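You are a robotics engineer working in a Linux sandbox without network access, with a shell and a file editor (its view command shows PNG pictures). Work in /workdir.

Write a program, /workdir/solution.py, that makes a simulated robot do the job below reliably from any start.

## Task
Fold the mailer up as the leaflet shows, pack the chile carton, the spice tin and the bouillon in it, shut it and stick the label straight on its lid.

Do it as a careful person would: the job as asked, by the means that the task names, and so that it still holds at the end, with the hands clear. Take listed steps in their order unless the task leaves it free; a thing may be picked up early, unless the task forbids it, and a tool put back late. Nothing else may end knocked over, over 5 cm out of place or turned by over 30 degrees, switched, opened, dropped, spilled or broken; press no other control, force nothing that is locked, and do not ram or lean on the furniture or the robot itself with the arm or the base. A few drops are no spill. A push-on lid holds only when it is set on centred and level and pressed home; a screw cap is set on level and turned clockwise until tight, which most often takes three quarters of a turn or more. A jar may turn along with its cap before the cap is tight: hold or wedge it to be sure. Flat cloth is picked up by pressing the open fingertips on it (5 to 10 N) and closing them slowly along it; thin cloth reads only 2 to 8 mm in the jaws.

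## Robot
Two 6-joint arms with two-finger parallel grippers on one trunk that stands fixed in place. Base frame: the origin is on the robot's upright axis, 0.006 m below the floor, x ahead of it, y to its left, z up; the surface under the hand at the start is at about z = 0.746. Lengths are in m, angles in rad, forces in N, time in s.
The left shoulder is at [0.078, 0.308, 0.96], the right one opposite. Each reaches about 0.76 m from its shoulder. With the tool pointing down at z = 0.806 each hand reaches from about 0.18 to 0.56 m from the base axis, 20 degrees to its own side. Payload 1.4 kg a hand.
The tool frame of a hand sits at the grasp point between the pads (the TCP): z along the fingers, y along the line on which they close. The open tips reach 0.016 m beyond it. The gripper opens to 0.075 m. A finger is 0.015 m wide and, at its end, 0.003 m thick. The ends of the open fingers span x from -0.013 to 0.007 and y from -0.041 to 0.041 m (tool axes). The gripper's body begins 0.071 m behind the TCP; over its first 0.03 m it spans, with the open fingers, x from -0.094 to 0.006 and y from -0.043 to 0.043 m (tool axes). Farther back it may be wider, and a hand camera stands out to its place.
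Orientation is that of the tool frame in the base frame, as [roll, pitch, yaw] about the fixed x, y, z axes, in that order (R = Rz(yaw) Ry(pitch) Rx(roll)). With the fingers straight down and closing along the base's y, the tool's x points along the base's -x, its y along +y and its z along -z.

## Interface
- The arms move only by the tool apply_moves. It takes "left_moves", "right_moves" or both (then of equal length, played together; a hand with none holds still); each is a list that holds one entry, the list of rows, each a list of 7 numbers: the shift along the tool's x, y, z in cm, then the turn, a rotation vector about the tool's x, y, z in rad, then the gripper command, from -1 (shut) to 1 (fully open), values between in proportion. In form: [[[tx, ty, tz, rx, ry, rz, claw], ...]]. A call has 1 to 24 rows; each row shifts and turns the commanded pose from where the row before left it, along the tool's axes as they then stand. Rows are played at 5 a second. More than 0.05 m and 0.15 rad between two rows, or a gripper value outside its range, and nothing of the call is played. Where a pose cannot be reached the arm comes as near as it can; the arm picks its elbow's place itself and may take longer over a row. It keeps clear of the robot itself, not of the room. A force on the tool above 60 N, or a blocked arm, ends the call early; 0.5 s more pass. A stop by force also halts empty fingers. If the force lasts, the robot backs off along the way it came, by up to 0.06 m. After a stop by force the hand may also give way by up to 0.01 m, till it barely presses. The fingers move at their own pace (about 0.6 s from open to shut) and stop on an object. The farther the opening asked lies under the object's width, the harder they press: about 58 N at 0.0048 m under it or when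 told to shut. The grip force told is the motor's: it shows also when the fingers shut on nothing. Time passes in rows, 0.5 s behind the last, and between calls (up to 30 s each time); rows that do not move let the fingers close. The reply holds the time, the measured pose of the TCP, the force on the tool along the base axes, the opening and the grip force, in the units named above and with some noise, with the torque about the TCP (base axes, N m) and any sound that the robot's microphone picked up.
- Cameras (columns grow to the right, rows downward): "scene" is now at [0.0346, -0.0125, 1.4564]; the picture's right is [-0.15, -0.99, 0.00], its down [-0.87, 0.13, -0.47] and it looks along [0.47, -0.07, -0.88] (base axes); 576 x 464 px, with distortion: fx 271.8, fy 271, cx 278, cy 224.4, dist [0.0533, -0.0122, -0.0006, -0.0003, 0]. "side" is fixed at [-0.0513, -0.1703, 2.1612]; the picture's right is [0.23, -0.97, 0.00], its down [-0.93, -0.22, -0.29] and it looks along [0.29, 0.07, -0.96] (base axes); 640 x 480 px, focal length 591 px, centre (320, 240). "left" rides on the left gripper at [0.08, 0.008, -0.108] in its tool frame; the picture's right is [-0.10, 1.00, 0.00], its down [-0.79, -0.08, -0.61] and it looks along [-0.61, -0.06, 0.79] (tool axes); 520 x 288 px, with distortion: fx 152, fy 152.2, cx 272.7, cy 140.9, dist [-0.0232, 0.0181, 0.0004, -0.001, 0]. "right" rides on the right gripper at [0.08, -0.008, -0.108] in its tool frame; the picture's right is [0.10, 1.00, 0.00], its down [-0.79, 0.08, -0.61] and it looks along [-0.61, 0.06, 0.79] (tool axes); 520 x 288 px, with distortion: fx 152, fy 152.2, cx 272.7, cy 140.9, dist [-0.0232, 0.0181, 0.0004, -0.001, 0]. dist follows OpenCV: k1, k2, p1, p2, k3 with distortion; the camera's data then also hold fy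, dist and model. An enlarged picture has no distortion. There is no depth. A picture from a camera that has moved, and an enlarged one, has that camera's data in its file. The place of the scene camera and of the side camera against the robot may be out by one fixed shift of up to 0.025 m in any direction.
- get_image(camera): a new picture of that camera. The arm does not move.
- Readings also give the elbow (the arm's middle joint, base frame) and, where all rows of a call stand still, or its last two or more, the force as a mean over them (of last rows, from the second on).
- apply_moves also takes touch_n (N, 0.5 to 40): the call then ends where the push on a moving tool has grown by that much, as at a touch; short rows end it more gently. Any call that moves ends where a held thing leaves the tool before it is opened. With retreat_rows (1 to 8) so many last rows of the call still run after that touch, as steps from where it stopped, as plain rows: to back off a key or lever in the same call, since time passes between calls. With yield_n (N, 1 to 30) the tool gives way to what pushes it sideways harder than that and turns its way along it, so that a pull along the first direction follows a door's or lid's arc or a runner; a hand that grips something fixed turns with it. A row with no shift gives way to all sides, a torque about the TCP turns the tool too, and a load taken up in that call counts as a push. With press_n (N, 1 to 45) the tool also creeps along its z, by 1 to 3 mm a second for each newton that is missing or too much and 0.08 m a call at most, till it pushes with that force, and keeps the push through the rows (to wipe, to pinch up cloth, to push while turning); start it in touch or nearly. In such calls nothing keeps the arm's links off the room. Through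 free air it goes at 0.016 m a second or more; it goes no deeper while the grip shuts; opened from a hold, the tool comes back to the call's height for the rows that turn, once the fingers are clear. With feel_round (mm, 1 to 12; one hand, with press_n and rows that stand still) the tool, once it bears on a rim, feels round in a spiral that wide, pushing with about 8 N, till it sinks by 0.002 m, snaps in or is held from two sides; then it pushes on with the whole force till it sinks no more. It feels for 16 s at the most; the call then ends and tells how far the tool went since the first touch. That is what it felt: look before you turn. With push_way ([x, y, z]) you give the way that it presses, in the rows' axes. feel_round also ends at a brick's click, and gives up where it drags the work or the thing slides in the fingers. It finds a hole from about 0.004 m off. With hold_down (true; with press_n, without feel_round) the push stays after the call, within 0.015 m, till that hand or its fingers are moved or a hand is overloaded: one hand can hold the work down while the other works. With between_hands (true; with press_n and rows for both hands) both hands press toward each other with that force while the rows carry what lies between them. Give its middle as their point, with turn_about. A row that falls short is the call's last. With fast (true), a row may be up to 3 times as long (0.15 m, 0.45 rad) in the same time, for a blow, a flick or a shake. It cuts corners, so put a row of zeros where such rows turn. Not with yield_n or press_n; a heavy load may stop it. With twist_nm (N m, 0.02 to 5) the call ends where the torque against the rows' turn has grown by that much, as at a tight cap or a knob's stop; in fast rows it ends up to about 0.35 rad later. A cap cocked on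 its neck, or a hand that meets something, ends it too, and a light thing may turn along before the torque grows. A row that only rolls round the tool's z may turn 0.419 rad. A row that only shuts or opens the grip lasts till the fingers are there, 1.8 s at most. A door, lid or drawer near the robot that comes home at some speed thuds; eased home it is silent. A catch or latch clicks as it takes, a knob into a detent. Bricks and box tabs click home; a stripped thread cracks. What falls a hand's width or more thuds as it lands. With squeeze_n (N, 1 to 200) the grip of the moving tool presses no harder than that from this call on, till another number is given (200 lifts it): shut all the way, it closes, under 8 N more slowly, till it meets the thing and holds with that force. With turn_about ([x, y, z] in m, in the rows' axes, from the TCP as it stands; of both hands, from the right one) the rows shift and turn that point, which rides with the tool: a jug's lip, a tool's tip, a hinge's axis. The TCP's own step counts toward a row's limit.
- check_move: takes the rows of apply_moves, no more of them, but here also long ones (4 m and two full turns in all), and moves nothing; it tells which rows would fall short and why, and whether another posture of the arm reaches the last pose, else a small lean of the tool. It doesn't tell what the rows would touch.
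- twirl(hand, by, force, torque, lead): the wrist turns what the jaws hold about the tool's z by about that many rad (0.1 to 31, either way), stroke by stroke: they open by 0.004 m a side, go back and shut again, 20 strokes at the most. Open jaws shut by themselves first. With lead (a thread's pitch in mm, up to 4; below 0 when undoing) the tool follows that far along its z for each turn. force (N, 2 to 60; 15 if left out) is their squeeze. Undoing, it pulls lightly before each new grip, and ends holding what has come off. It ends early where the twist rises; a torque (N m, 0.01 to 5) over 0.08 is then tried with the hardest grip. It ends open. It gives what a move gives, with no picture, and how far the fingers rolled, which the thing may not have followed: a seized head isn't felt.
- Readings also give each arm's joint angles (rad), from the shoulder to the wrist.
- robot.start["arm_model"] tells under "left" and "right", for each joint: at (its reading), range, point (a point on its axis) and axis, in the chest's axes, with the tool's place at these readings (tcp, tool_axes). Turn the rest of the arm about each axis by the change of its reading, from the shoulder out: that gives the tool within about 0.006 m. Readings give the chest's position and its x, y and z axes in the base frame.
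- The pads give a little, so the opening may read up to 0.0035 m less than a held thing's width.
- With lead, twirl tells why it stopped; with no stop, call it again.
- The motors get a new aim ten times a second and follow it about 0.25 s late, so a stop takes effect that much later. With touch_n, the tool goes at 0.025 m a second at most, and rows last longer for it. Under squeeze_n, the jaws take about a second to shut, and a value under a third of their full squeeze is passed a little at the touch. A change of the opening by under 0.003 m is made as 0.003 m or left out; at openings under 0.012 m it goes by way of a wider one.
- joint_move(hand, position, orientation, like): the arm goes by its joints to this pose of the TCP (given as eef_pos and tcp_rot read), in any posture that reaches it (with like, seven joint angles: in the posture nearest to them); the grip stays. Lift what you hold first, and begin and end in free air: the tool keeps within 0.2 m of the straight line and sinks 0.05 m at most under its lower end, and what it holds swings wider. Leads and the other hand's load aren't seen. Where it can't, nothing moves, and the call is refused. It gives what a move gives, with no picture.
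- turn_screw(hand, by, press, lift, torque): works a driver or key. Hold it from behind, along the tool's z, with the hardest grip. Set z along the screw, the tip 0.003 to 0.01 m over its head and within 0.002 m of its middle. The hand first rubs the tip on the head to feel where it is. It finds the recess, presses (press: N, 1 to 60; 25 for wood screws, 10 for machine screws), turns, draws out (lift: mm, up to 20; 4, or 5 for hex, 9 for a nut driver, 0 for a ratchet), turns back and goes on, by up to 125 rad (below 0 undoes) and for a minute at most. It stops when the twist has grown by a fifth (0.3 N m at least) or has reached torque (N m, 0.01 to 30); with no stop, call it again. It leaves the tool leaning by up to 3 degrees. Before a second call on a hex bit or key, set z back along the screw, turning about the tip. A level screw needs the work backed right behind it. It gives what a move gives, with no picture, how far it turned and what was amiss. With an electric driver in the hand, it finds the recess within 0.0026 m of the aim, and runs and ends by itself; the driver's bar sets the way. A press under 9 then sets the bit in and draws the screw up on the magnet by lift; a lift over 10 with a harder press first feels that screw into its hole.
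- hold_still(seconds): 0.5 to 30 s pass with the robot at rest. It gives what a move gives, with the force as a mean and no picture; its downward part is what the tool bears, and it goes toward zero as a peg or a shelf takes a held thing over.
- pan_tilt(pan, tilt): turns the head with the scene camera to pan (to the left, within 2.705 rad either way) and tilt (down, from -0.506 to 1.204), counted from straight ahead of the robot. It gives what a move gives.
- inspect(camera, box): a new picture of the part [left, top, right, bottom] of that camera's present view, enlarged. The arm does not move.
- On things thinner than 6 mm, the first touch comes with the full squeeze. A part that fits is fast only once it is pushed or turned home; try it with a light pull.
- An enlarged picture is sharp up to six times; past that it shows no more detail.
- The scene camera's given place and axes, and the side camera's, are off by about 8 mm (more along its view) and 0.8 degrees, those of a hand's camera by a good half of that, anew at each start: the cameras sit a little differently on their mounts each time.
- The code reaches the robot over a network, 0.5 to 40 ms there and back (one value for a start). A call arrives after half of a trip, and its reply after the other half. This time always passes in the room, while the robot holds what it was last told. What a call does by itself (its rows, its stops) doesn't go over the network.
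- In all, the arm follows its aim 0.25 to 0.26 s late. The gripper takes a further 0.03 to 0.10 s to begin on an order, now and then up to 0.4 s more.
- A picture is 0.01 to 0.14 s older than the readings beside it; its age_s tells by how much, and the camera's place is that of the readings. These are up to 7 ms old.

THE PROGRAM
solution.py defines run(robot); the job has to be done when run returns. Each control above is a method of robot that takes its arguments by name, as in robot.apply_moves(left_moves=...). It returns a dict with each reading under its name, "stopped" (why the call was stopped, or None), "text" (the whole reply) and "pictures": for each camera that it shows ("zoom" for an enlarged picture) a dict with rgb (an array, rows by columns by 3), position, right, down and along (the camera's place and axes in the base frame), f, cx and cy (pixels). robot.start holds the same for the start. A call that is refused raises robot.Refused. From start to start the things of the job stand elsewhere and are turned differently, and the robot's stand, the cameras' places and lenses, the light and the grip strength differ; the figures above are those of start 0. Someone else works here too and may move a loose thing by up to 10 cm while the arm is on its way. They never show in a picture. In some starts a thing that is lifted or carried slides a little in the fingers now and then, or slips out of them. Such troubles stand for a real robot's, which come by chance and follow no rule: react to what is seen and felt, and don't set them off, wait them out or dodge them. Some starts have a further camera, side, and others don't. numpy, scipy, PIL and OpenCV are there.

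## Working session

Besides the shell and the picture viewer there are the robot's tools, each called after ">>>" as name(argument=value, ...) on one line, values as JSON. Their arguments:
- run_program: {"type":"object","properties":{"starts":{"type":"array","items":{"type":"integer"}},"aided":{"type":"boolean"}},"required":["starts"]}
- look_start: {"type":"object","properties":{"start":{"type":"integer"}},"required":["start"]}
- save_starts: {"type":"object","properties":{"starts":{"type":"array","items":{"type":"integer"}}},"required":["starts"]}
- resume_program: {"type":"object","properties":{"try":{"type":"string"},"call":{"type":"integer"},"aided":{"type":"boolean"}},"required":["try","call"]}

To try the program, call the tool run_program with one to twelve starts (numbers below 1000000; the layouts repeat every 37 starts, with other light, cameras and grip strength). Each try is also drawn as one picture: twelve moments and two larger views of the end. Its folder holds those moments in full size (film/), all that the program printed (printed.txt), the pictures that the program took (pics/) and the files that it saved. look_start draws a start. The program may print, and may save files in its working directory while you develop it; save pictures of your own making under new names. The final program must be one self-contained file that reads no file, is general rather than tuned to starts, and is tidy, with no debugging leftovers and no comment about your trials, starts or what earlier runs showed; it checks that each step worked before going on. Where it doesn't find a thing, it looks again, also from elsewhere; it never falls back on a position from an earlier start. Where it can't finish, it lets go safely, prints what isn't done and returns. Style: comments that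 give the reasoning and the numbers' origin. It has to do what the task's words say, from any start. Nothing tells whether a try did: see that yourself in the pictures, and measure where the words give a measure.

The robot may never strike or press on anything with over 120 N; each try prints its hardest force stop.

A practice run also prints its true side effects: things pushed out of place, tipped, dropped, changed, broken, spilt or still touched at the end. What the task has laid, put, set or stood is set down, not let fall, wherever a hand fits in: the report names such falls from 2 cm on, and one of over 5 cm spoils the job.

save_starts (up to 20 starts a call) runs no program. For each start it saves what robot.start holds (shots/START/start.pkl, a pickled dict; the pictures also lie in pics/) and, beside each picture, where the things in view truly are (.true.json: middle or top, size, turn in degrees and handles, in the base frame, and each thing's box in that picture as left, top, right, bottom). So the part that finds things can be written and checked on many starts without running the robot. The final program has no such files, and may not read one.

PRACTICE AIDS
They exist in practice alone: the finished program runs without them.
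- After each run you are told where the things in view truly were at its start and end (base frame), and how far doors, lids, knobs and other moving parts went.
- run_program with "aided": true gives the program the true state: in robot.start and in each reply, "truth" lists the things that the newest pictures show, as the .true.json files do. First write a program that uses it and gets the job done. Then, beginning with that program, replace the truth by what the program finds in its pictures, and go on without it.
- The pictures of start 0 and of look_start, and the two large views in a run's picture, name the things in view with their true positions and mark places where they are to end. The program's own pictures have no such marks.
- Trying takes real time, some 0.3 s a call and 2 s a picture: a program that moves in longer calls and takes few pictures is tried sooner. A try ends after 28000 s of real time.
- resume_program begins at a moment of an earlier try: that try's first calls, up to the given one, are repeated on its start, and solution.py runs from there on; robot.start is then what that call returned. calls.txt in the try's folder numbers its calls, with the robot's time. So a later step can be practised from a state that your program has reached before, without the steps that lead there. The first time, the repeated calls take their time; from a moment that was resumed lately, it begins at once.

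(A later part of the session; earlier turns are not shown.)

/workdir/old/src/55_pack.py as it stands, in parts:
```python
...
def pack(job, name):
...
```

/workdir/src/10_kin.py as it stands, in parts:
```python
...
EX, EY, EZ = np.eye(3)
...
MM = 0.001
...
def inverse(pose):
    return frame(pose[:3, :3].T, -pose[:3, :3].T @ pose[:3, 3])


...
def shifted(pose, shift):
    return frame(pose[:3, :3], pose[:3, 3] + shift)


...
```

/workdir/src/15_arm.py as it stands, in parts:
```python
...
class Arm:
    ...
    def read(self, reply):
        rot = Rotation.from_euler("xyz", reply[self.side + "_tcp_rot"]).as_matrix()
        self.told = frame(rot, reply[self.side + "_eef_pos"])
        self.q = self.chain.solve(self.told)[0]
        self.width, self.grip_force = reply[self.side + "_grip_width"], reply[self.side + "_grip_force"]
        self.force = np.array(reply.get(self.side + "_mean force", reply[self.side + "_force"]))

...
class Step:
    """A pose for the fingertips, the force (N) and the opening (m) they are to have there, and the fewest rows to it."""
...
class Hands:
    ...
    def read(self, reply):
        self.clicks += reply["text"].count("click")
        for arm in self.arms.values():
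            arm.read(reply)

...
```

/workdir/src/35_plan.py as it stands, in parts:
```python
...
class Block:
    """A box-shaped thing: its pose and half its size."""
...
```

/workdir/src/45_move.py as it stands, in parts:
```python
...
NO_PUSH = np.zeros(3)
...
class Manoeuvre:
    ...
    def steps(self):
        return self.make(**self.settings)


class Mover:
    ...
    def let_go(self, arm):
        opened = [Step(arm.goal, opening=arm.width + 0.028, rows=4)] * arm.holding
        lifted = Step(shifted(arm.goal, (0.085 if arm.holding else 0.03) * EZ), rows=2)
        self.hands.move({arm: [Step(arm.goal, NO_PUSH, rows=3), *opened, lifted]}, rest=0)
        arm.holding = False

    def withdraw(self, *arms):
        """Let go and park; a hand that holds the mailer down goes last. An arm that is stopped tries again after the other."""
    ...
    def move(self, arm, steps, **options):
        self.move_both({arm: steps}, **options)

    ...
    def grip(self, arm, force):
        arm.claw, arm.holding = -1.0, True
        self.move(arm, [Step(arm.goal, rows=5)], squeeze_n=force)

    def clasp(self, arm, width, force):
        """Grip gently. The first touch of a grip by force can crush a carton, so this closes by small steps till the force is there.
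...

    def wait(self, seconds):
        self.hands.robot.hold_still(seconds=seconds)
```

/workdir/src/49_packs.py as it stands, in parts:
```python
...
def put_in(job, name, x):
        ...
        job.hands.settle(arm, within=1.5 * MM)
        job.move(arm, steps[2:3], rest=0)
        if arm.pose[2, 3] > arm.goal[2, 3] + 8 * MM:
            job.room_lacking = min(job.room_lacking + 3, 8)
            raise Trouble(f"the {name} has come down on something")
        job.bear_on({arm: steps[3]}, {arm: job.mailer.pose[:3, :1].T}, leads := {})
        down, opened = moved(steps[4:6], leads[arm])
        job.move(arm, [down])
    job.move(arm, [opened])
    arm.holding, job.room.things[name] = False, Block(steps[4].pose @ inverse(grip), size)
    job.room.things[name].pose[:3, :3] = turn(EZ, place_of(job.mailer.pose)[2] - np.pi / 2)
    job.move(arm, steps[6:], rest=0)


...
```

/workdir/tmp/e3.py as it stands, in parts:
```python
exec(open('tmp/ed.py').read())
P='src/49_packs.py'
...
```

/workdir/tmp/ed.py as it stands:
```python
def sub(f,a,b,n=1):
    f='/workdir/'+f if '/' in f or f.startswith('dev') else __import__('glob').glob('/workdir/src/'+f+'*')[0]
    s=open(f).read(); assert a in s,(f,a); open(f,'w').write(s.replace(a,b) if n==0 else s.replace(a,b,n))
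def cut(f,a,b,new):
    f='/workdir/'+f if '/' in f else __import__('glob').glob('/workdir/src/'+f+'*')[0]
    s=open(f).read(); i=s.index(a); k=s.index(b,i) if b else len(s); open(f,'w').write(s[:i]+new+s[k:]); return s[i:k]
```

>>> run_program(starts=[35,38,50,43], aided=true)

```text
start 35: the program ran to its end; ended at 355 s after 204 calls; force stops 0; side effects: kit chiles broken; kit cubes broken; picture: runs/088_start35/film.png
truly, at the start (base frame, m): mailer middle [0.319, -0.077, 0.732], turned -129.0 degrees; chile carton middle [0.525, 0.228, 0.74], turned -115.0 degrees; mailer inside top [0.322, -0.079, 0.734], turned -129.0 degrees; spice tin middle [0.315, 0.189, 0.739], turned 25.0 degrees; bouillon middle [0.526, -0.418, 0.739], turned 47.0 degrees; label middle [0.338, -0.52, 0.806], turned -81.0 degrees; label feeder middle [0.371, -0.515, 0.768], turned -81.0 degrees; mailer front wall middle [0.243, -0.015, 0.732], turned to 0.0 degrees (shut 90.0, open 0.0); mailer left front ear middle [0.326, 0.085, 0.732], turned to -0.0 degrees (shut 90.0, open 0.0); mailer left outer wall middle [0.404, 0.028, 0.732], turned to 0.0 degrees (shut 90.0, open 0.0); mailer left wall top middle [0.426, 0.055, 0.732], turned to 0.0 degrees (shut 90.0, open 0.0); mailer left inner wall middle [0.448, 0.082, 0.732], turned to 0.0 degrees (shut 90.0, open 0.0); mailer right front ear middle [0.162, -0.117, 0.732], turned to -0.0 degrees (shut 90.0, open 0.0); mailer left back ear middle [0.476, -0.037, 0.732], turned to 0.0 degrees (shut 90.0, open 0.0); mailer back wall middle [0.395, -0.139, 0.732], turned to -0.0 degrees (shut 90.0, open 0.0); mailer right outer wall middle [0.234, -0.182, 0.732], turned to 0.0 degrees (shut 90.0, open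 0.0)
truly, at the end (base frame, m): mailer middle [0.319, -0.077, 0.732], turned -129.0 degrees; chile carton middle [0.524, 0.229, 0.74], turned -115.0 degrees; mailer inside top [0.322, -0.079, 0.734], turned -129.0 degrees; spice tin middle [0.314, 0.19, 0.739], turned 25.0 degrees; bouillon middle [0.523, -0.418, 0.739], turned 47.0 degrees; label middle [0.338, -0.52, 0.806], turned -81.0 degrees; mailer right back ear middle [0.312, -0.239, 0.732], turned to 0.0 degrees (shut 90.0, open 0.0); mailer right lid wing middle [0.399, -0.29, 0.732], turned to 0.0 degrees (shut 90.0, open 0.0); label feeder middle [0.371, -0.515, 0.768], turned -81.0 degrees; mailer right inner wall middle [0.19, -0.235, 0.732], turned to 0.0 degrees (shut 90.0, open 0.0); mailer right wall top middle [0.212, -0.209, 0.732], turned to 0.0 degrees (shut 90.0, open 0.0); mailer right outer wall middle [0.234, -0.182, 0.732], turned to 0.0 degrees (shut 90.0, open 0.0); mailer lid middle [0.47, -0.199, 0.732], turned to 0.0 degrees (shut 90.0, open 0.0); mailer back wall middle [0.395, -0.139, 0.732], turned to -0.0 degrees (shut 90.0, open 0.0); mailer tuck flap middle [0.542, -0.258, 0.732], turned to -0.0 degrees (shut 90.0, open 0.0); mailer left front ear middle [0.326, 0.085, 0.732], turned to -0.0 degrees (shut 90.0, open 0.0)
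truly, parts that move: mailer front wall turns from 90 (shut) to 0 (open) degrees: 0 at the start, 0 to 0 on the way, 0 at the end; mailer left front ear turns from 90 (shut) to 0 (open) degrees: -0 at the start, -0 to -0 on the way, -0 at the end; mailer left outer wall turns from 90 (shut) to 0 (open) degrees: 0 at the start, 0 to 0 on the way, 0 at the end; mailer left wall top turns from 90 (shut) to 0 (open) degrees: 0 at the start, 0 to 0 on the way, 0 at the end; mailer left inner wall turns from 90 (shut) to 0 (open) degrees: 0 at the start, 0 to 0 on the way, 0 at the end; mailer right front ear turns from 90 (shut) to 0 (open) degrees: -0 at the start, -0 to -0 on the way, -0 at the end; mailer left back ear turns from 90 (shut) to 0 (open) degrees: 0 at the start, 0 to 0 on the way, 0 at the end; mailer back wall turns from 90 (shut) to 0 (open) degrees: -0 at the start, -0 to -0 on the way, -0 at the end
chile carton left @(1,) 50.8/4.5 z763 50.8/4.7; @(1, 3) 27.1/4.4 27.1/4.4 z764 27.1/4.1; @(2,) 25.3/5.4 z763 25.3/6.0; @(2, 4) 25.3/5.9 25.3/5.3 z763 25.3/5.5; @(3,) 25.3/4.3 z762 25.3/5.0; @(4,) 25.3/6.0 z765 25.3/6.7; @(5,) 25.1/8.2 z764 25.1/7.7;
bouillon right @(1,) 45.5/2.9 z753 45.5/2.5; @(1, 3) 40.3/4.9 40.3/4.6 z754 40.3/5.0; @(2,) 30.6/6.3 z759 30.6/5.7; @(2, 4) 28.2/5.8 28.2/6.1 z759 28.2/5.8; @(3,) 25.3/6.0 z759 25.3/6.7; @(4,) 24.6/6.3 z758 24.6/5.9; @(5,) 24.6/8.1 z757 24.6/8.0;
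spice tin left @(2,) 47.7/6.0 z768 47.7/5.9; @(3,) 47.7/5.7 z768 47.7/5.4; @(5,) 47.7/8.8 z769 47.7/8.9;

start 38: the program ran to its end; ended at 348 s after 195 calls; force stops 0; side effects: kit chiles broken; kit cubes broken; picture: runs/088_start38/film.png
truly, at the start (base frame, m): mailer middle [0.351, 0.023, 0.744], turned -116.0 degrees; chile carton middle [0.589, 0.367, 0.752], turned -75.0 degrees; mailer inside top [0.355, 0.021, 0.746], turned -116.0 degrees; spice tin middle [0.375, 0.31, 0.751], turned 1.0 degrees; bouillon middle [0.383, -0.322, 0.751], turned -140.0 degrees; label middle [0.541, -0.413, 0.818], turned -105.0 degrees; mailer front wall middle [0.263, 0.066, 0.744], turned to 0.0 degrees (shut 90.0, open 0.0); mailer right wall top middle [0.276, -0.13, 0.744], turned to 0.0 degrees (shut 90.0, open 0.0); mailer right inner wall middle [0.261, -0.161, 0.744], turned to 0.0 degrees (shut 90.0, open 0.0); mailer right outer wall middle [0.291, -0.099, 0.744], turned to 0.0 degrees (shut 90.0, open 0.0); mailer left front ear middle [0.321, 0.182, 0.744], turned to -0.0 degrees (shut 90.0, open 0.0); mailer right front ear middle [0.207, -0.051, 0.744], turned to -0.0 degrees (shut 90.0, open 0.0); mailer left outer wall middle [0.411, 0.144, 0.744], turned to 0.0 degrees (shut 90.0, open 0.0); mailer right back ear middle [0.38, -0.137, 0.744], turned to 0.0 degrees (shut 90.0, open 0.0); mailer left wall top middle [0.426, 0.175, 0.744], turned to 0.0 degrees (shut 90.0, open 0.0); mailer back wall middle [0.439, -0.021, 0.744], turned to -0.0 degrees (shut 90.0, open 0.0)
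truly, at the end (base frame, m): mailer middle [0.351, 0.023, 0.744], turned -116.0 degrees; chile carton middle [0.589, 0.363, 0.752], turned -68.0 degrees; mailer inside top [0.355, 0.021, 0.746], turned -116.0 degrees; spice tin middle [0.373, 0.31, 0.751], turned 2.0 degrees; bouillon middle [0.379, -0.323, 0.751], turned -141.0 degrees; label middle [0.541, -0.413, 0.818], turned -105.0 degrees; mailer left front ear middle [0.321, 0.182, 0.744], turned to -0.0 degrees (shut 90.0, open 0.0); mailer right inner wall middle [0.261, -0.161, 0.744], turned to 0.0 degrees (shut 90.0, open 0.0); mailer left inner wall middle [0.441, 0.206, 0.744], turned to 0.0 degrees (shut 90.0, open 0.0); mailer right wall top middle [0.276, -0.13, 0.744], turned to 0.0 degrees (shut 90.0, open 0.0); mailer left wall top middle [0.426, 0.175, 0.744], turned to 0.0 degrees (shut 90.0, open 0.0); mailer right back ear middle [0.38, -0.137, 0.744], turned to 0.0 degrees (shut 90.0, open 0.0); mailer left outer wall middle [0.411, 0.144, 0.744], turned to 0.0 degrees (shut 90.0, open 0.0); label feeder middle [0.573, -0.422, 0.78], turned -105.0 degrees; mailer right lid wing middle [0.476, -0.168, 0.744], turned to 0.0 degrees (shut 90.0, open 0.0); mailer right outer wall middle [0.291, -0.099, 0.744], turned to 0.0 degrees (shut 90.0, open 0.0)
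truly, parts that move: mailer front wall turns from 90 (shut) to 0 (open) degrees: 0 at the start, 0 to 0 on the way, 0 at the end; mailer right wall top turns from 90 (shut) to 0 (open) degrees: 0 at the start, 0 to 0 on the way, 0 at the end; mailer right inner wall turns from 90 (shut) to 0 (open) degrees: 0 at the start, 0 to 0 on the way, 0 at the end; mailer right outer wall turns from 90 (shut) to 0 (open) degrees: 0 at the start, 0 to 0 on the way, 0 at the end; mailer left front ear turns from 90 (shut) to 0 (open) degrees: -0 at the start, -0 to -0 on the way, -0 at the end; mailer right front ear turns from 90 (shut) to 0 (open) degrees: -0 at the start, -0 to -0 on the way, -0 at the end; mailer left outer wall turns from 90 (shut) to 0 (open) degrees: 0 at the start, 0 to 0 on the way, 0 at the end; mailer right back ear turns from 90 (shut) to 0 (open) degrees: 0 at the start, 0 to 0 on the way, 0 at the end
chile carton left @(1,) 52.4/4.8 z766 52.4/4.8; @(1, 3) 35.9/5.4 35.9/4.6 z767 35.9/5.5; @(2,) 31.9/5.6 z770 31.9/5.7; @(2, 4) 30.6/6.2 30.6/5.9 z767 30.6/5.9; @(3,) 27.9/7.0 z769 27.9/5.9; @(4,) 27.9/7.2 z769 27.9/6.6; @(5,) 27.7/6.3 z771 27.7/6.8;
bouillon right @(1,) 45.2/5.7 z777 45.2/5.3; @(1, 3) 39.9/1.1 39.5/3.7 z778 39.5/3.7; @(2,) 36.5/6.0 z778 36.5/6.3; @(2, 4) 35.2/1.3 34.8/6.5 z777 34.8/6.6; @(3,) 33.4/6.5 z778 33.4/6.1; @(4,) 33.1/6.8 z778 33.1/7.5; @(5,) 32.7/3.9 z777 32.7/3.0;
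spice tin left @(2,) 47.9/5.9 z780 47.9/6.1; @(3,) 47.9/5.4 z780 47.9/5.8; @(5,) 47.9/6.6 z779 47.9/6.7;

start 50: the program ran to its end; ended at 351 s after 215 calls; force stops 0; side effects: kit chiles broken; kit cubes broken; picture: runs/088_start50/film.png
truly, at the start (base frame, m): mailer middle [0.395, -0.139, 0.751], turned -71.0 degrees; chile carton middle [0.371, 0.175, 0.759], turned 69.0 degrees; mailer inside top [0.399, -0.137, 0.753], turned -71.0 degrees; spice tin middle [0.559, 0.202, 0.758], turned -110.0 degrees; bouillon middle [0.22, -0.5, 0.758], turned -68.0 degrees; label middle [0.411, -0.495, 0.825], turned -74.0 degrees; mailer right front ear middle [0.346, -0.293, 0.751], turned to -0.0 degrees (shut 90.0, open 0.0); mailer left front ear middle [0.262, -0.047, 0.751], turned to -0.0 degrees (shut 90.0, open 0.0); mailer left inner wall middle [0.329, 0.054, 0.751], turned to 0.0 degrees (shut 90.0, open 0.0); mailer left wall top middle [0.34, 0.022, 0.751], turned to 0.0 degrees (shut 90.0, open 0.0); mailer left outer wall middle [0.351, -0.011, 0.751], turned to 0.0 degrees (shut 90.0, open 0.0); mailer right outer wall middle [0.439, -0.266, 0.751], turned to 0.0 degrees (shut 90.0, open 0.0); mailer right wall top middle [0.451, -0.299, 0.751], turned to 0.0 degrees (shut 90.0, open 0.0); mailer front wall middle [0.303, -0.17, 0.751], turned to 0.0 degrees (shut 90.0, open 0.0); mailer right inner wall middle [0.462, -0.332, 0.751], turned to 0.0 degrees (shut 90.0, open 0.0); mailer left back ear middle [0.445, 0.016, 0.751], turned to 0.0 degrees (shut 90.0, open 0.0)
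truly, at the end (base frame, m): mailer middle [0.395, -0.139, 0.751], turned -71.0 degrees; chile carton middle [0.37, 0.173, 0.759], turned 69.0 degrees; mailer inside top [0.399, -0.137, 0.753], turned -71.0 degrees; spice tin middle [0.564, 0.199, 0.758], turned -112.0 degrees; bouillon middle [0.22, -0.497, 0.758], turned -63.0 degrees; label middle [0.411, -0.495, 0.825], turned -74.0 degrees; mailer right front ear middle [0.346, -0.293, 0.751], turned to -0.0 degrees (shut 90.0, open 0.0); mailer right wall top middle [0.451, -0.299, 0.751], turned to 0.0 degrees (shut 90.0, open 0.0); label feeder middle [0.443, -0.486, 0.787], turned -74.0 degrees; mailer right inner wall middle [0.462, -0.332, 0.751], turned to 0.0 degrees (shut 90.0, open 0.0); mailer right outer wall middle [0.439, -0.266, 0.751], turned to 0.0 degrees (shut 90.0, open 0.0); mailer front wall middle [0.303, -0.17, 0.751], turned to 0.0 degrees (shut 90.0, open 0.0); mailer right back ear middle [0.529, -0.23, 0.751], turned to 0.0 degrees (shut 90.0, open 0.0); mailer back wall middle [0.488, -0.107, 0.751], turned to -0.0 degrees (shut 90.0, open 0.0); mailer left front ear middle [0.262, -0.047, 0.751], turned to -0.0 degrees (shut 90.0, open 0.0); mailer left inner wall middle [0.329, 0.054, 0.751], turned to 0.0 degrees (shut 90.0, open 0.0)
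truly, parts that move: mailer right front ear turns from 90 (shut) to 0 (open) degrees: -0 at the start, -0 to -0 on the way, -0 at the end; mailer left front ear turns from 90 (shut) to 0 (open) degrees: -0 at the start, -0 to -0 on the way, -0 at the end; mailer left inner wall turns from 90 (shut) to 0 (open) degrees: 0 at the start, 0 to 0 on the way, 0 at the end; mailer left wall top turns from 90 (shut) to 0 (open) degrees: 0 at the start, 0 to 0 on the way, 0 at the end; mailer left outer wall turns from 90 (shut) to 0 (open) degrees: 0 at the start, 0 to 0 on the way, 0 at the end; mailer right outer wall turns from 90 (shut) to 0 (open) degrees: 0 at the start, 0 to 0 on the way, 0 at the end; mailer right wall top turns from 90 (shut) to 0 (open) degrees: 0 at the start, 0 to 0 on the way, 0 at the end; mailer front wall turns from 90 (shut) to 0 (open) degrees: 0 at the start, 0 to 0 on the way, 0 at the end
chile carton left @(1,) 51.0/4.9 z786 51.0/5.0; @(1, 3) 43.2/4.0 43.2/3.7 z786 43.2/3.9; @(2,) 38.1/5.6 z786 38.1/5.9; @(2, 4) 36.6/5.9 36.6/5.9 z786 36.6/5.3; @(3,) 34.2/5.9 z786 34.2/5.9; @(4,) 33.3/4.6 z785 33.3/4.4; @(5,) 32.1/6.9 z784 32.1/6.2;
bouillon right @(1,) 46.2/1.1 z773 45.3/4.9; @(1, 3) 40.2/4.8 40.2/4.8 z770 40.2/5.3; @(2,) 38.7/3.1 z772 38.7/3.1; @(2, 4) 37.5/5.2 37.5/5.9 z774 37.5/5.7; @(3,) 37.2/7.1 z774 37.2/6.4; @(4,) 37.2/6.2 z773 37.2/6.4; @(5,) 36.9/6.1 z774 36.9/6.3;
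spice tin left @(2,) 48.0/5.5 z776 48.0/5.5; @(3,) 48.0/4.9 z775 48.0/5.7; @(5,) 47.7/9.2 z778 47.7/9.1;

start 43: the program ran to its end; ended at 335 s after 193 calls; force stops 0; side effects: kit chiles broken; kit cubes broken; picture: runs/088_start43/film.png
truly, at the start (base frame, m): mailer middle [0.342, -0.028, 0.736], turned -97.0 degrees; chile carton middle [0.58, 0.225, 0.744], turned 132.0 degrees; mailer inside top [0.346, -0.029, 0.738], turned -97.0 degrees; spice tin middle [0.355, 0.407, 0.743], turned 123.0 degrees; bouillon middle [0.559, -0.257, 0.743], turned -155.0 degrees; label middle [0.518, -0.376, 0.81], turned -121.0 degrees; mailer right outer wall middle [0.325, -0.162, 0.736], turned to 0.0 degrees (shut 90.0, open 0.0); mailer right wall top middle [0.321, -0.197, 0.736], turned to 0.0 degrees (shut 90.0, open 0.0); mailer right front ear middle [0.23, -0.145, 0.736], turned to -0.0 degrees (shut 90.0, open 0.0); mailer right inner wall middle [0.317, -0.231, 0.736], turned to 0.0 degrees (shut 90.0, open 0.0); mailer left front ear middle [0.262, 0.113, 0.736], turned to -0.0 degrees (shut 90.0, open 0.0); mailer right back ear middle [0.422, -0.169, 0.736], turned to 0.0 degrees (shut 90.0, open 0.0); mailer left outer wall middle [0.359, 0.106, 0.736], turned to 0.0 degrees (shut 90.0, open 0.0); mailer front wall middle [0.245, -0.016, 0.736], turned to 0.0 degrees (shut 90.0, open 0.0); mailer left wall top middle [0.363, 0.14, 0.736], turned to 0.0 degrees (shut 90.0, open 0.0); mailer left inner wall middle [0.368, 0.174, 0.736], turned to 0.0 degrees (shut 90.0, open 0.0)
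truly, at the end (base frame, m): mailer middle [0.342, -0.028, 0.736], turned -97.0 degrees; chile carton middle [0.578, 0.227, 0.744], turned 132.0 degrees; mailer inside top [0.346, -0.029, 0.738], turned -97.0 degrees; spice tin middle [0.352, 0.405, 0.743], turned 125.0 degrees; bouillon middle [0.553, -0.26, 0.743], turned -155.0 degrees; label middle [0.518, -0.376, 0.81], turned -121.0 degrees; mailer right inner wall middle [0.317, -0.231, 0.736], turned to 0.0 degrees (shut 90.0, open 0.0); mailer right wall top middle [0.321, -0.197, 0.736], turned to 0.0 degrees (shut 90.0, open 0.0); mailer right outer wall middle [0.325, -0.162, 0.736], turned to 0.0 degrees (shut 90.0, open 0.0); mailer left inner wall middle [0.368, 0.174, 0.736], turned to 0.0 degrees (shut 90.0, open 0.0); label feeder middle [0.547, -0.393, 0.772], turned -121.0 degrees; mailer right back ear middle [0.422, -0.169, 0.736], turned to 0.0 degrees (shut 90.0, open 0.0); mailer right front ear middle [0.23, -0.145, 0.736], turned to -0.0 degrees (shut 90.0, open 0.0); mailer left wall top middle [0.363, 0.14, 0.736], turned to 0.0 degrees (shut 90.0, open 0.0); mailer left front ear middle [0.262, 0.113, 0.736], turned to -0.0 degrees (shut 90.0, open 0.0); mailer left outer wall middle [0.359, 0.106, 0.736], turned to 0.0 degrees (shut 90.0, open 0.0)
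truly, parts that move: mailer right outer wall turns from 90 (shut) to 0 (open) degrees: 0 at the start, 0 to 0 on the way, 0 at the end; mailer right wall top turns from 90 (shut) to 0 (open) degrees: 0 at the start, 0 to 0 on the way, 0 at the end; mailer right front ear turns from 90 (shut) to 0 (open) degrees: -0 at the start, -0 to -0 on the way, -0 at the end; mailer right inner wall turns from 90 (shut) to 0 (open) degrees: 0 at the start, 0 to 0 on the way, 0 at the end; mailer left front ear turns from 90 (shut) to 0 (open) degrees: -0 at the start, -0 to -0 on the way, -0 at the end; mailer right back ear turns from 90 (shut) to 0 (open) degrees: 0 at the start, 0 to 0 on the way, 0 at the end; mailer left outer wall turns from 90 (shut) to 0 (open) degrees: 0 at the start, 0 to 0 on the way, 0 at the end; mailer front wall turns from 90 (shut) to 0 (open) degrees: 0 at the start, 0 to 0 on the way, 0 at the end
chile carton left @(1,) 51.6/2.6 z758 51.6/3.1; @(1, 3) 44.4/4.7 44.4/4.9 z761 44.4/5.2; @(2,) 38.7/5.0 z758 38.7/5.0; @(2, 4) 35.1/5.2 35.1/5.2 z762 35.1/6.0; @(3,) 33.6/6.0 z760 33.6/6.2; @(4,) 32.1/6.3 z761 32.1/6.9; @(5,) 30.9/8.0 z760 30.9/8.1;
bouillon right @(1,) 45.6/3.2 z761 45.6/3.1; @(1, 3) 40.5/1.5 40.2/3.2 z757 40.2/3.7; @(2,) 39.0/4.6 z759 39.0/4.1; @(2, 4) 36.9/6.0 36.9/5.6 z760 36.9/5.2; @(3,) 36.6/6.2 z763 36.6/6.0; @(4,) 36.0/5.7 z764 36.0/4.9; @(5,) 35.4/3.5 z765 35.4/3.4;
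spice tin left @(2,) 48.0/5.7 z770 48.0/5.5; @(3,) 48.0/5.9 z770 48.0/5.6; @(5,) 48.0/6.2 z770 48.0/5.6;
```

```bash
cd /workdir
grep -c "guided stopped" runs/08[3457]_start*/log.txt | grep -v ":0"; grep -n "squeeze_n\|\.grip(\|clasp\|holding" src/*.py | cut -c1-170; sed -n 1,190p src/45_move.py
```

```text
runs/083_start0/log.txt:1
runs/083_start18/log.txt:1
runs/083_start23/log.txt:8
runs/083_start3/log.txt:1
runs/083_start7/log.txt:1
runs/084_start12/log.txt:8
runs/084_start19/log.txt:2
runs/084_start20/log.txt:1
runs/084_start26/log.txt:1
runs/084_start27/log.txt:3
runs/084_start35/log.txt:1
runs/084_start9/log.txt:1
runs/085_start24/log.txt:2
runs/085_start29/log.txt:2
runs/085_start30/log.txt:1
runs/085_start32/log.txt:1
runs/085_start33/log.txt:1
runs/085_start36/log.txt:1
runs/087_start35/log.txt:2
runs/087_start4/log.txt:2
runs/087_start50/log.txt:1
runs/087_start63/log.txt:2
src/15_arm.py:29:        self.holding = False
src/45_move.py:135:        opened = [Step(arm.goal, opening=arm.width + 0.028, rows=4)] * arm.holding
src/45_move.py:136:        lifted = Step(shifted(arm.goal, (0.085 if arm.holding else 0.03) * EZ), rows=2)
src/45_move.py:138:        arm.holding = False
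src/45_move.py:192:        arm.claw, arm.holding = -1.0, True
src/45_move.py:193:        self.move(arm, [Step(arm.goal, rows=5)], squeeze_n=force)
src/45_move.py:195:    def clasp(self, arm, width, force):
src/45_move.py:198:        opening, arm.holding = width + 3 * MM, True
src/45_move.py:200:            self.move(arm, [*Step(arm.goal, opening=opening + 4 * MM).held(0.4), *Step(arm.goal, opening=opening).held(0.4)], squeeze_n=200)
src/49_packs.py:38:    if not job.clasp(arm, 2 * pack.half[1], 7 if name == "spice tin" else 3.3):
src/49_packs.py:204:    arm.holding, job.room.things[name] = False, Block(steps[4].pose @ inverse(grip), size)
src/49_place.py:93:    job.grip(arm, 35)
src/49_place.py:99:    arm.holding, job.mailer.pose = False, path[-1]
src/50_fold.py:41:            raise Trouble("something is in the holding hand's way")
src/50_fold.py:169:    job.grip(arm, 35)
src/50_fold.py:207:    crease of the wing, the right hand tips the blank up; then it changes over to holding the floor."""
src/50_fold.py:221:    job.grip(right, 30)
src/50_fold.py:235:    right.holding, mailer.angles["back wall"] = False, 14
src/50_fold.py:398:        if job.hands.move({arm: step}, rest=5, squeeze_n=force):     # the robot may take the layers' snapping together for a loss
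src/50_fold.py:402:    arm.holding = True
src/50_fold.py:417:    arm.holding = False
src/60_lid.py:21:        job.grip(arm, 30)
src/60_lid.py:23:        arm.holding = False
src/60_lid.py:59:    for arm, first in ((job.other(flap.arm), []), (flap.arm, [flap])):      # once bent, the flap is in the holding arm's way
src/60_lid.py:61:        # The front wall is locked by now: holding it with a lean outward would tip the box.
src/65_label.py:146:    job.move(arm, steps[4:5], rest=5, squeeze_n=20)
# ------------------------------------------------------------ planned moves

NO_PUSH = np.zeros(3)


def is_firm(push):
    return push is not None and np.linalg.norm(push) > 5


def moved(steps, shift):
    return [Step(shifted(step.pose, shift), step.push, step.opening, step.rows, step.folds) for step in steps]


class Manoeuvre:
    """Steps for one arm that depend on some settings, each (preferred, least, most), which planning may vary."""

    def __init__(self, arm, make, touch={}, **free):
        self.arm, self.make, self.touch, self.free = arm, make, touch, free
        self.settings, self.performed = None, False

    def steps(self):
        return self.make(**self.settings)


class Mover:
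    """Plans and plays moves that keep clear of the room and of the other arm."""

    def __init__(self, hands, room):
        self.hands, self.room, self.mailer = hands, room, room.mailer
        self.left, self.right = hands.left, hands.right
        self.steadying = None       # the arm that last held the mailer for the other

    def other(self, arm):
        return self.left if arm is self.right else self.right

    def balls_of(self, arm, steps=None):
        """The balls that cover an arm along some steps, or else as it stands: in its true and in its commanded postures."""
        states = [(arm.roughly(step.pose)[0], step.push) for step in steps or ()] or [(arm.aim, arm.push)]
        real, commanded = [q for q, _ in states], [q + arm.lead_for(q, push) for q, push in states if is_firm(push)]
        return [np.reshape([arm_balls(arm, q) for q in postures], (-1, len(BALL_RADII), 3)) for postures in (real, commanded)]

    def strains(self, arm, steps, touch={}, beside=None):
        """The worst strains along some steps. `beside` are steps that the other arm takes meanwhile or later."""
        other, opening, worst = self.other(arm), (arm.claw + 1) * 0.0375, {}
        others = self.balls_of(other, beside)
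        swept = [flap for step in beside or () if step.folds for flap in raised_flaps(self.mailer, step.folds)]
        for step in steps:
            opening = opening if step.opening is None else step.opening
            q, margin = arm.roughly(step.pose)
            flaps = raised_flaps(self.mailer, step.folds) + (swept if step is steps[-1] else [])
            strains = self.room.strains(arm, step.pose, q, opening, flaps, others, touch)
            if is_firm(step.push):
                # The robot checks its commanded posture, which under a firm push is well off the true one.
                strains |= self.room.body_strains(arm_balls(arm, q + arm.lead_for(q, step.push)), others, real=False)
            for name, strain in (strains | {"reach": 150 * max(0.12 - margin, 0)}).items():
                worst[name] = max(worst.get(name, 0), strain)
        return worst

    def plan(self, manoeuvre, beside=None):
        """Choose a manoeuvre's settings; gives the strain that is left."""
        def cost(settings):
            return sum(self.strains(manoeuvre.arm, manoeuvre.make(**settings), manoeuvre.touch, beside).values())

        manoeuvre.settings = search(cost, manoeuvre.free, manoeuvre.settings)
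        return cost(manoeuvre.settings)

    def easiest(self, manoeuvres):
        strains = {manoeuvre: self.plan(manoeuvre) for manoeuvre in manoeuvres}
        best = min(strains, key=lambda manoeuvre: strains[manoeuvre] + reluctance(manoeuvre.free, manoeuvre.settings))
        return strains[best], best

    def steps_for(self, manoeuvre, beside=None):
        self.plan(manoeuvre, beside)
        return manoeuvre.steps()

    def rest_pose(self, arm):
        return frame(pointing(-EZ, -EX), (0.3, -arm.sign * 0.36, self.room.table + 0.2))

    def way_strains(self, arm, postures, opening):
        """The strains all along a way through some postures."""
        flaps, others = raised_flaps(self.mailer), self.balls_of(self.other(arm))
        passed = [q for a, b in zip(postures, postures[1:]) for q in np.linspace(a, b, int(np.abs(b - a).max() / 0.06) + 2)]
        poses = [arm.chain.pose(q + arm.offsets) @ TIP for q in passed]
        lowest = min(poses[0][2, 3], poses[-1][2, 3], self.room.table + 0.04) - 5 * MM
        return np.array([max(lowest - pose[2, 3], 0) / MM + sum(self.room.strains(arm, pose, q, opening, flaps, others, load=arm.load).values())
                         for pose, q in zip(poses, passed)])

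    def clear_way(self, arm, pose, opening):
        """The postures to pass on the way to a pose. Plain ways are tried first, then ways over random places near
        both ends, and then the best one is varied, till no part of it is tighter than its ends."""
        def allowed(q):
            return np.clip(q, *(arm.chain.limits + (0.12, -0.12)).T)

        def aside(at, back=0.09, shift=(0, 0, 0)):
            return allowed(arm.roughly(shifted(at @ frame(pos=-back * EZ), shift))[0])

        def anywhere(at):
            return aside(at, random.uniform(0, 0.12), random.uniform((-0.08, -0.1, 0), (0.03, 0.1, 0.12)))

        def ways():
            over = [aside(end, 0, (max(here[2, 3], pose[2, 3]) + 0.025 - end[2, 3]) * EZ) for end in (here, pose)]
            yield from ([], over, [aside(pose)], [aside(here)], [aside(here), aside(pose)], [aside(here), home, aside(pose)])
            yield from ([anywhere(here), *[home][:count % 2], anywhere(pose)] for count in range(20))
            yield from ([allowed(q + random.normal(0, 0.15, 6) * (random.random() < 0.6)) for q in best or [home]] for _ in range(80))

        here, home, random = arm.goal, arm.roughly(self.rest_pose(arm))[0], np.random.default_rng(0)
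        least, best = np.inf, None
        for way in (way for way in ways() if all(arm.chain.solve(arm.chain.pose(q))[1] > 0.05 for q in way)):
            strains = self.way_strains(arm, [arm.aim, *way, arm.roughly(pose)[0]], opening)
            if np.all(strains < 2 + np.maximum(np.minimum.accumulate(strains), np.minimum.accumulate(strains[::-1])[::-1])):
                return way
            if strains @ strains + 5 * len(strains) < least:
                least, best = strains @ strains + 5 * len(strains), way
        return best

    def travel(self, arm, pose, opening=None, rest=0):
        """Go through free air to a pose."""
        way, arm.trim = self.clear_way(arm, pose, max(arm.width, (arm.claw + 1) * 0.0375, opening or 0)), np.zeros(6)
        self.move(arm, [Step(via, opening=opening) for via in (*map(arm.true_pose, way), pose)], pace=0.04, by_joints=True, rest=rest)

    def reach(self, arm, step):
        self.travel(arm, step.pose, step.opening, rest=1)
        if np.linalg.norm(arm.pose[:3, 3] - arm.goal[:3, 3]) > 0.015:
            raise Trouble(f"something is in the {arm.side} hand's way")

    def parked(self, arm):
        return np.allclose(arm.goal, self.rest_pose(arm), atol=0.03)

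    def park(self, *arms):
        for arm in arms:
            if not self.parked(arm):
                self.travel(arm, self.rest_pose(arm), rest=2)

    def let_go(self, arm):
        opened = [Step(arm.goal, opening=arm.width + 0.028, rows=4)] * arm.holding
        lifted = Step(shifted(arm.goal, (0.085 if arm.holding else 0.03) * EZ), rows=2)
        self.hands.move({arm: [Step(arm.goal, NO_PUSH, rows=3), *opened, lifted]}, rest=0)
        arm.holding = False

    def withdraw(self, *arms):
        """Let go and park; a hand that holds the mailer down goes last. An arm that is stopped tries again after the other."""
        for arm in 3 * sorted(arms, key=lambda arm: arm is self.steadying):
            if not self.parked(arm):
                self.let_go(arm)
                with suppress(Trouble):
                    self.park(arm)
        if not all(map(self.parked, arms)):
            raise Trouble("the arms cannot get clear")

    def move_both(self, paths, **options):
        if min(arm.roughly(step.pose)[1] for arm, steps in paths.items() for step in steps) < -0.08:
            raise Trouble("that is out of reach")
        stopped = self.hands.move(paths, **options)
        if stopped:
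            self.room.caution += 5 * MM * ("meet" in stopped or "reach" in stopped)
            raise Trouble(stopped)

    def move(self, arm, steps, **options):
        self.move_both({arm: steps}, **options)

    def rub(self, steps):
        """Take one step with card sliding between the fingers, which the robot takes for a lost load and stops."""
        for _ in range(4):
            try:
                return self.move_both({arm: [step] for arm, step in steps.items()})
            except Trouble as trouble:
                if "left the tool" not in str(trouble):
                    raise

    def bear_on(self, steps, ways, leads):
        """Take a step with one or both arms against springs of uncertain force. The arms are soft, so each aims
        ahead by its lead; that grows here as long as the hand is found off along one of its ways."""
        for _ in range(4):
            self.rub({arm: moved([step], leads.setdefault(arm, np.zeros(3)))[0] for arm, step in steps.items()})
            short = {arm: ways[arm] @ (step.pose - arm.pose)[:3, 3] for arm, step in steps.items()}
            off = [arm for arm in steps if np.abs(short[arm]).max() > 2.8 * MM]
            if not off:
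                break
            for arm in off:     # correcting all of it would make the joints hunt
                leads[arm] = np.clip(leads[arm] + 0.7 * np.clip(short[arm], -9 * MM, 9 * MM) @ ways[arm], -0.028, 0.028)
        for step in steps.values():
            self.mailer.angles |= step.folds or {}

    def perform(self, manoeuvre):
        first, *steps = self.steps_for(manoeuvre)
        self.reach(manoeuvre.arm, first)
        self.move(manoeuvre.arm, steps, rest=0)
        manoeuvre.performed = True
        self.park(manoeuvre.arm)
```

```bash
cd /workdir && grep -n "job.grip(arm, 6.5\|squeeze_n" runs/085_start28/solution.py | cut -c1-200; n=$(grep -n "def picked_up" runs/085_start28/solution.py | cut -d: -f1); sed -n "$((n+8)),$((n+20))p" runs/085_start28/solution.py; cat src/47_job.py | sed -n 1,217p
```

```text
1289:        self.move(arm, [Step(arm.goal, rows=5)], squeeze_n=force)
2331:        if job.hands.move({arm: step}, rest=5, squeeze_n=force):     # the robot may take the layers' snapping together for a loss
2695:    job.move(arm, steps[4:5], rest=5, squeeze_n=20)
    job.move(arm, [Step(shifted(at.pose, 0.02 * EZ), rows=2)])
    job.hands.settle(arm, within=2 * MM)
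    job.move(arm, [at])
    job.grip(arm, 12 if name == "spice tin" else 6.5)       # a carton may give from 9 N on
    if abs(arm.width - 2 * pack.half[1]) > 0.008:
        raise Trouble(f"the fingers have missed the {name}")
    del job.room.things[name]
    try:
        job.move(arm, [lifted])
        arm.load = carry(inverse(at.pose) @ pack.pose, np.sign(BALL) * (pack.half + 6 * MM))
        yield pack_grip(pack, pick.settings["back"], pick.settings["skew"])
    except Trouble:
        job.hands.move({arm: Step(arm.goal, rows=5)})
# ---------------------------------------------- keeping track of the things

ROUGH_TABLE = 0.742     # from the robot's description, to about 0.01 m; the calibration measures it


class Job(Mover):
    """Moves the arms, and keeps up what is known of the mailer and of the things around it."""

    def __init__(self, robot):
        super().__init__(Hands(robot), Room(Mailer(frame(pos=ROUGH_TABLE * EZ)), ROUGH_TABLE))
        self.eyes = Eyes(self.hands, self.room)
        self.covered = set()        # creases that no longer show
        self.hiding = []            # the corners, in its frame, of things that lie in or on the mailer
        self.seen_angles = dict(self.mailer.angles)
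        self.work_place = None      # the pose in which the blank is to be folded
        self.room_lacking = 0       # mm by which the next pack has to go beside its place
        self.missed_at = {}         # the corners at which a hand last failed to see a thing
        self.random = np.random.default_rng(1)

    def lookouts(self):
        """Cameras to look with (None is the head's): as they stand, and then with each hand somewhere else."""
        yield from (None, self.left, self.right)
        for shift in ((0.02, 0.2, 0), (0.14, -0.04, 0), (-0.02, -0.1, 0.03)):
            for arm in (self.left, self.right):
                self.travel(arm, shifted(self.rest_pose(arm), np.multiply(shift, (1, arm.sign, 1))))
                yield from (None, arm)

    def recheck(self, name, camera=None, thing=None):
        """Look closely where a thing is thought to be, and tell whether it is there; None if that place is hidden."""
        new, thing = thing is not None, thing or self.room.things[name]
        least = 0.87 if name not in PACKS and (new or not camera) else 0.75 if new else 0.62      # a near hand shades the thing
        view = self.eyes.view(camera, thing.corners(0.03), [name])
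        if name in PACKS:
            shown, (match, pose) = share_shown(view, thing), fit_pack(view, name, thing)
        else:
            shown, (match, pose) = share_shown(view, thing.label()), fit_feeder(view, thing, new)
        found = bool(match > least) if shown > 0.6 else None
        if found:
            self.room.things[name] = type(thing)(pose, 2 * thing.half)
        return found

    def has_moved(self, name, camera=None):
        """Whether someone has moved a thing since it was found. A view that has told so wrongly is not asked again."""
        before = self.room.things[name].corners()
        if np.allclose(before, self.missed_at.pop(name, np.inf), atol=5 * MM):
            return False
        if self.recheck(name, camera) is False or not np.allclose(self.room.things[name].corners(), before, atol=0.01):
            self.missed_at[name] = before
        return name in self.missed_at

    def update(self, name):
        """Find a thing anew unless the first camera that shows its place shows it there."""
        sightings = (self.recheck(name, camera) for camera in (None, self.right, self.left))
        if name not in self.room.things or not next((found for found in sightings if found is not None), True):
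            self.find(name)
            self.park(self.left, self.right)

    def find(self, name):
        """Find a pack or the feeder, wherever it is."""
        if name in self.room.things and any(self.recheck(name, camera) for camera in (None, self.right, self.left)):
            return
        for order in ((0, 1, 2), (0, 2, 1)):        # a pack that has slipped from the fingers may stand on edge
            for camera in self.lookouts():
                view, table = self.eyes.view(camera, wanted=[name]), self.room.table
                score, thing = seek_pack(view, table, name, np.take(PACKS[name], order)) if name in PACKS else seek_feeder(view, table)
                if score > 0.25 and self.recheck(name, camera, thing) and (camera is None or self.recheck(name) is not False):
                    return
        raise Trouble(f"the {name} is not to be seen")

    def find_leaflet(self):
        """It only has to be kept clear of: if it does not show, it is not where the hands work."""
        sightings = []
        for camera in (None, self.right):
            view = self.eyes.view(camera, wanted=["leaflet"])
            view.open *= 1 - cv2.dilate(view.paint(self.mailer.looks(view.pose[:3, 3])), np.ones((9, 9)))
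            sightings.append(seek_leaflet(view, self.room.table))
        score, leaflet = max(sightings, key=lambda sighting: sighting[0])
        if score > 0.33:
            self.room.things["leaflet"] = leaflet

    def look(self, expected={}):
        """Measure the mailer's place and creases. `expected` are the angles of those that were just worked.
        From above alone, heights are uncertain: so parked hands also look, from the sides."""
        mailer = self.mailer
        mailer.angles |= expected
        standing = {flap.name for flap in raised_flaps(mailer)} | set(expected)
        creases = [name for name in PANELS if name in standing - self.covered and "wall top" not in name]
        unsure = [name for name in creases if name in expected or expected and "wing" in name]      # a touch will turn a wing
        cameras = [None] + [arm for arm in (self.left, self.right) if creases and self.parked(arm)]
        before, fits = {name: self.seen_angles[name] for name in creases}, []
        for count, guess in enumerate(Mailer(mailer.pose, mailer.angles | angles) for angles in ({}, {}, before)):
            if count:
                guess.pose = seek_mailer(self.eyes.view(), guess, (place_of(guess.pose), (0.15, 0.15, 60 * DEG)))[1]
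            space = around(np.vstack([guess.corners(), Mailer(guess.pose, guess.angles | before).corners()]), 0.03)
            views = [self.eyes.view(camera, space) for camera in cameras]
            for view in views:
                view.open *= 1 if view is views[0] else 0.6     # the hands' places are known less well
                for corners in self.hiding:
                    view.open *= 1 - view.paint([(carry(guess.pose, corners), 1)])
            fits.append(fit_mailer(views, guess, creases, unsure))
            if fits[-1][0] > 0.85:
                break
        match, seen = max(fits, key=lambda fit: fit[0])
        if match < 0.72:
            raise Trouble("the mailer does not look as it should")
        for thing in self.room.things.values():
            if mailer.encloses(thing.pose[:3, 3]):
                thing.pose = seen.pose @ inverse(mailer.pose) @ thing.pose
        mailer.pose, mailer.angles, self.seen_angles = seen.pose, seen.angles, dict(seen.angles)

    def look_if_still(self):
        """Look again once a hand has arrived: someone may have moved the mailer meanwhile."""
        before = self.mailer.pose
        self.look()
        if np.linalg.norm(place_of(inverse(before) @ self.mailer.pose) * (1, 1, 0.1)) > 0.012:
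            raise Trouble("the mailer has moved")


def insist(job, what, done, act, creases=(), tries=3):
    """Do a step, and again as long as the pictures do not show it done. `creases` are those that it may move."""
    for _ in range(tries):
        if done():
            return
        try:
            act()
        except Trouble as trouble:
            print(f"While trying to {what}: {trouble}.")
        job.withdraw(job.left, job.right)
        job.look({name: job.mailer.angles[name] for name in creases})
    if not done():
        raise Trouble(f"could not {what}")


def survey(job):
    """Find everything roughly, with the hands out of the view."""
    job.hands.move({arm: Step(job.rest_pose(arm), opening=0) for arm in (job.left, job.right)}, pace=0.04, by_joints=True)
    job.hands.robot.pan_tilt(pan=0, tilt=1.05)
    job.wait(1)
    for camera in job.lookouts():
        score, job.mailer.pose = seek_mailer(job.eyes.view(camera), job.mailer, ANYWHERE)
        if score > 0.65:
            break
    else:
        raise Trouble("the flat mailer is not to be seen")
    job.find_leaflet()
    job.find("label feeder")
    job.park(job.left, job.right)


def viewing_poses(job, arm, count):
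    """Poses of a hand, as varied as those it will work in, from which its camera sees much of the blank's outline."""
    random, poses = job.random, []
    outline, view = carry(job.mailer.pose, EDGE_POINTS), job.eyes.view(arm)
    for _ in range(4000):
        along = np.multiply(random.uniform((-0.5, -0.4, -1), (0.8, 1, -1)), (1, arm.sign, 1))
        at = random.uniform((0.27, -0.24, 0.065), (0.54, 0.03, 0.13)) * (1, arm.sign, 1) + job.mailer.pose[:3, 3] * (0, 0.6, 1)
        pose = frame(pointing(along, turn(EZ, arm.sign * random.uniform(-1.2, 2.4)) @ -EX), at)
        shown = view.shows(view.project(outline, pose @ arm.mount), 10) & (np.linalg.norm(outline - at, axis=1) < 0.32)
        if shown.sum() > 130 and sum(job.strains(arm, [Step(pose)]).values()) == 0:
            poses.append(pose)
        if len(poses) == count:
            break
    return poses


def photograph_blank(job, arm):
    """Shots of the blank for fit_errors, and where the fingers' end shows in them."""
    poses, shots, views, correction = viewing_poses(job, arm, 18), [], [], NO_MOVE
    while poses:
        job.travel(arm, poses.pop(np.argmin([np.abs(arm.roughly(pose)[0] - arm.aim).max() for pose in poses])), rest=2)
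        view = job.eyes.view(arm)
        view.pose = view.told @ correction
        views.append(view)
        spread = locate_camera(view, job.mailer)
        if spread is not None:
            correction = inverse(view.told) @ view.pose
            shots.append((arm, arm.q, arm.way, inverse(job.mailer.pose) @ view.pose, spread))
    job.park(arm)
    if len(shots) < 10:
        raise Trouble(f"the {arm.side} camera does not show the flat mailer clearly")
    corner = np.array([5.5, 0, -0.5]) * MM      # the fingers' foremost point as the camera sees them
    return shots, (corner, view.ray(finger_apex(views, view.project(corner, arm.mount))))


def calibrate(job):
    """The fingertips are up to 20 mm from where they are read, and the card's edge is 3 mm high. So the flat blank serves
    as a pattern to measure the errors of both arms and of the head's camera."""
    mailer, arms = job.mailer, (job.left, job.right)
    job.look()
    before = mailer.corners()
    taken = {arm: photograph_blank(job, arm) for arm in arms}
    job.look()
    if np.abs(mailer.corners() - before).max() > 2 * MM:
        raise Trouble("the mailer was moved while it served as a pattern")
    measured = fit_errors([shot for arm in arms for shot in taken[arm][0]], mailer.pose, {arm: taken[arm][1] for arm in arms})
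    mailer.pose, job.eyes.fix = measured, measured @ inverse(mailer.pose) @ job.eyes.fix
    for arm in arms:
        arm.goal = arm.true_pose(arm.aim, arm.way)
    view = job.eyes.view(points=around(mailer.corners(), 0.02))
    if locate_camera(view, mailer) is None:
        raise Trouble("the head's camera does not show the flat mailer clearly")
    job.eyes.fix = view.pose @ inverse(job.eyes.whole["scene"].told)
    table = mailer.pose[2, 3] - CARD / 2
    for thing in job.room.things.values():
        thing.pose = shifted(thing.pose, (table - job.room.table) * EZ)
    job.room.table, job.room.slack = table, 0


def getting_ready(job):
    survey(job)
    insist(job, "measure the arms' errors", lambda: job.room.slack == 0, lambda: calibrate(job))
    job.find_leaflet()
    for name in ("label feeder", *PACKS):
        job.find(name)
    job.park(job.left, job.right)
```

```bash
cd /workdir && python3 - <<'E'
exec(open('tmp/ed.py').read())
cut('45','    def clasp(self','    def wait(','''    def clasp(self, arm, force):
        """Grip gently. The fingers then shut slowly, and come to press about 4 N harder than told."""
        width = np.inf
        while arm.width < width - 0.5 * MM:
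            width = arm.width
            self.grip(arm, force)

    def release(self, arm, step):
        """Open the fingers, and only then lift the limit on their squeeze, which makes them slow and inexact."""
        self.hands.move({arm: step}, rest=0)
        self.hands.move({arm: Step(arm.goal)}, rest=0, squeeze_n=200)
        arm.holding = False

''')
cut('45','    def let_go(self','    def withdraw(','''    def let_go(self, arm):
        eased, lifted = Step(arm.goal, NO_PUSH, rows=3), Step(shifted(arm.goal, (0.085 if arm.holding else 0.03) * EZ), rows=2)
        if arm.holding:
            self.release(arm, [eased, Step(arm.goal, opening=arm.width + 0.028, rows=4)])
        self.hands.move({arm: [eased, lifted]}, rest=0)

''')
f='src/49_packs.py'
sub(f,'''    if not job.clasp(arm, 2 * pack.half[1], 7 if name == "spice tin" else 3.3):
''','''    job.clasp(arm, 6 if name == "spice tin" else 1.5)       # a carton may give from 9 N on
    if abs(arm.width - 2 * pack.half[1]) > 0.008:
''')
sub(f,'''    job.move(arm, [opened])
    arm.holding, job.room.things[name] = False, Block(steps[4].pose @ inverse(grip), size)
''','''    job.release(arm, opened)
    job.room.things[name] = Block(steps[4].pose @ inverse(grip), size)
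''')
E
sed -i 's/def release(self, arm, step):/def release(self, arm, steps):/; s/self.hands.move({arm: step}, rest=0)/self.hands.move({arm: steps}, rest=0)/' src/45_move.py
W=130 ./lg 43 1 1 >/dev/null; awk '$1>=552 && $1<=572 || /^!! 56/' runs/087_start43/log.txt | cut -c1-140; awk '$1>=476 && $1<=492 || /^!! 48/' runs/087_start43/log.txt | cut -c1-140; tail -12 runs/087_start43/log.txt | cut -c1-140
```

```text
553 recheck bouillon right True 0.98 err 0,0,0/0
554 picked_up r275,142,24 e-1,-1,-2 f0,0,1 |
556 picked_up r275,142,5 e0,1,1 f0,0,1 |
557 picked_up r275,142,5 e-1,0,-1 f0,0,1 | BOU559,-257,743/-153/0
558 picked_up r275,142,5 e-1,0,-1 f0,1,1 |
559 picked_up r275,142,5 e0,0,-2 f0,-1,1 w47.7/3 |
560 picked_up r275,142,5 e0,0,-2 f0,-2,1 w47.4/4 |
561 picked_up r275,142,29 e-1,-4,-6 f0,0,-2 w47.4/4 | BOU555,-257,763/-153/1
!! 563 put_in stopped in row 4 (right hand): the held thing left the tool; the commanded pose is now the measured one
565 put_in r12,-46,141 e0,0,-1 f-1,0,0 | BOU358,-7,876/-172/11
566 picked_up r12,-46,141 e0,0,-1 f0,0,-1 |
567 insist r12,-46,226 e-1,2,1 f4,-3,-1 | BOU382,-11,763/-173/0
476 picked_up l-402,-25,5 e2,-4,-1 f0,0,2 |
477 picked_up l-402,-25,5 e1,-1,-2 f0,-1,3 | TIN352,405,743/124/0
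478 picked_up l-402,-25,5 e1,-1,-2 f0,-1,3 | TIN353,405,743/124/0
479 picked_up l-402,-25,5 e1,-1,-2 f0,-1,4 |
480 picked_up l-402,-25,5 e1,-1,-2 f0,-1,3 |
481 picked_up l-402,-25,5 e2,-1,-2 f0,-1,3 w48.0/3 |
482 picked_up l-402,-25,5 e1,-1,-2 f0,0,2 w48.0/5 |
483 picked_up l-402,-25,5 e1,0,-2 f0,0,2 w48.0/5 | TIN354,406,743/124/0
484 picked_up l-402,-25,5 e1,0,-2 f0,0,2 w47.7/6 |
485 picked_up l-402,-25,5 e1,0,-2 f0,-1,3 w47.7/10 |
486 picked_up l-402,-25,29 e1,0,0 f0,0,-2 w47.7/10 | TIN353,405,770/124/0
!! 487 put_in stopped in row 7 (left hand): the held thing left the tool; the commanded pose is now the measured one
489 put_in l-343,-97,105 e-1,0,0 f0,0,0 | TIN300,363,743/119/0
490 picked_up l-343,-97,105 e-1,0,0 f0,0,0 |
491 insist l-343,-97,190 e-2,4,2 f0,0,0 |
618 recheck bouillon left None 0.73
621 recheck bouillon None None 0.96
623 recheck bouillon right None 0.00
626 recheck bouillon None None 0.96
628 recheck bouillon left False 0.00
631 recheck bouillon None None 0.96
633 recheck bouillon right False 0.00
636 recheck bouillon None None 0.96
638 recheck bouillon left None 0.68
641 recheck bouillon None None 0.96
643 recheck bouillon right False 0.00
FAIL Trouble('the bouillon is not to be seen') phases:2971 packing:1842 insist:1431 is_packed:1834 find:1377
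```

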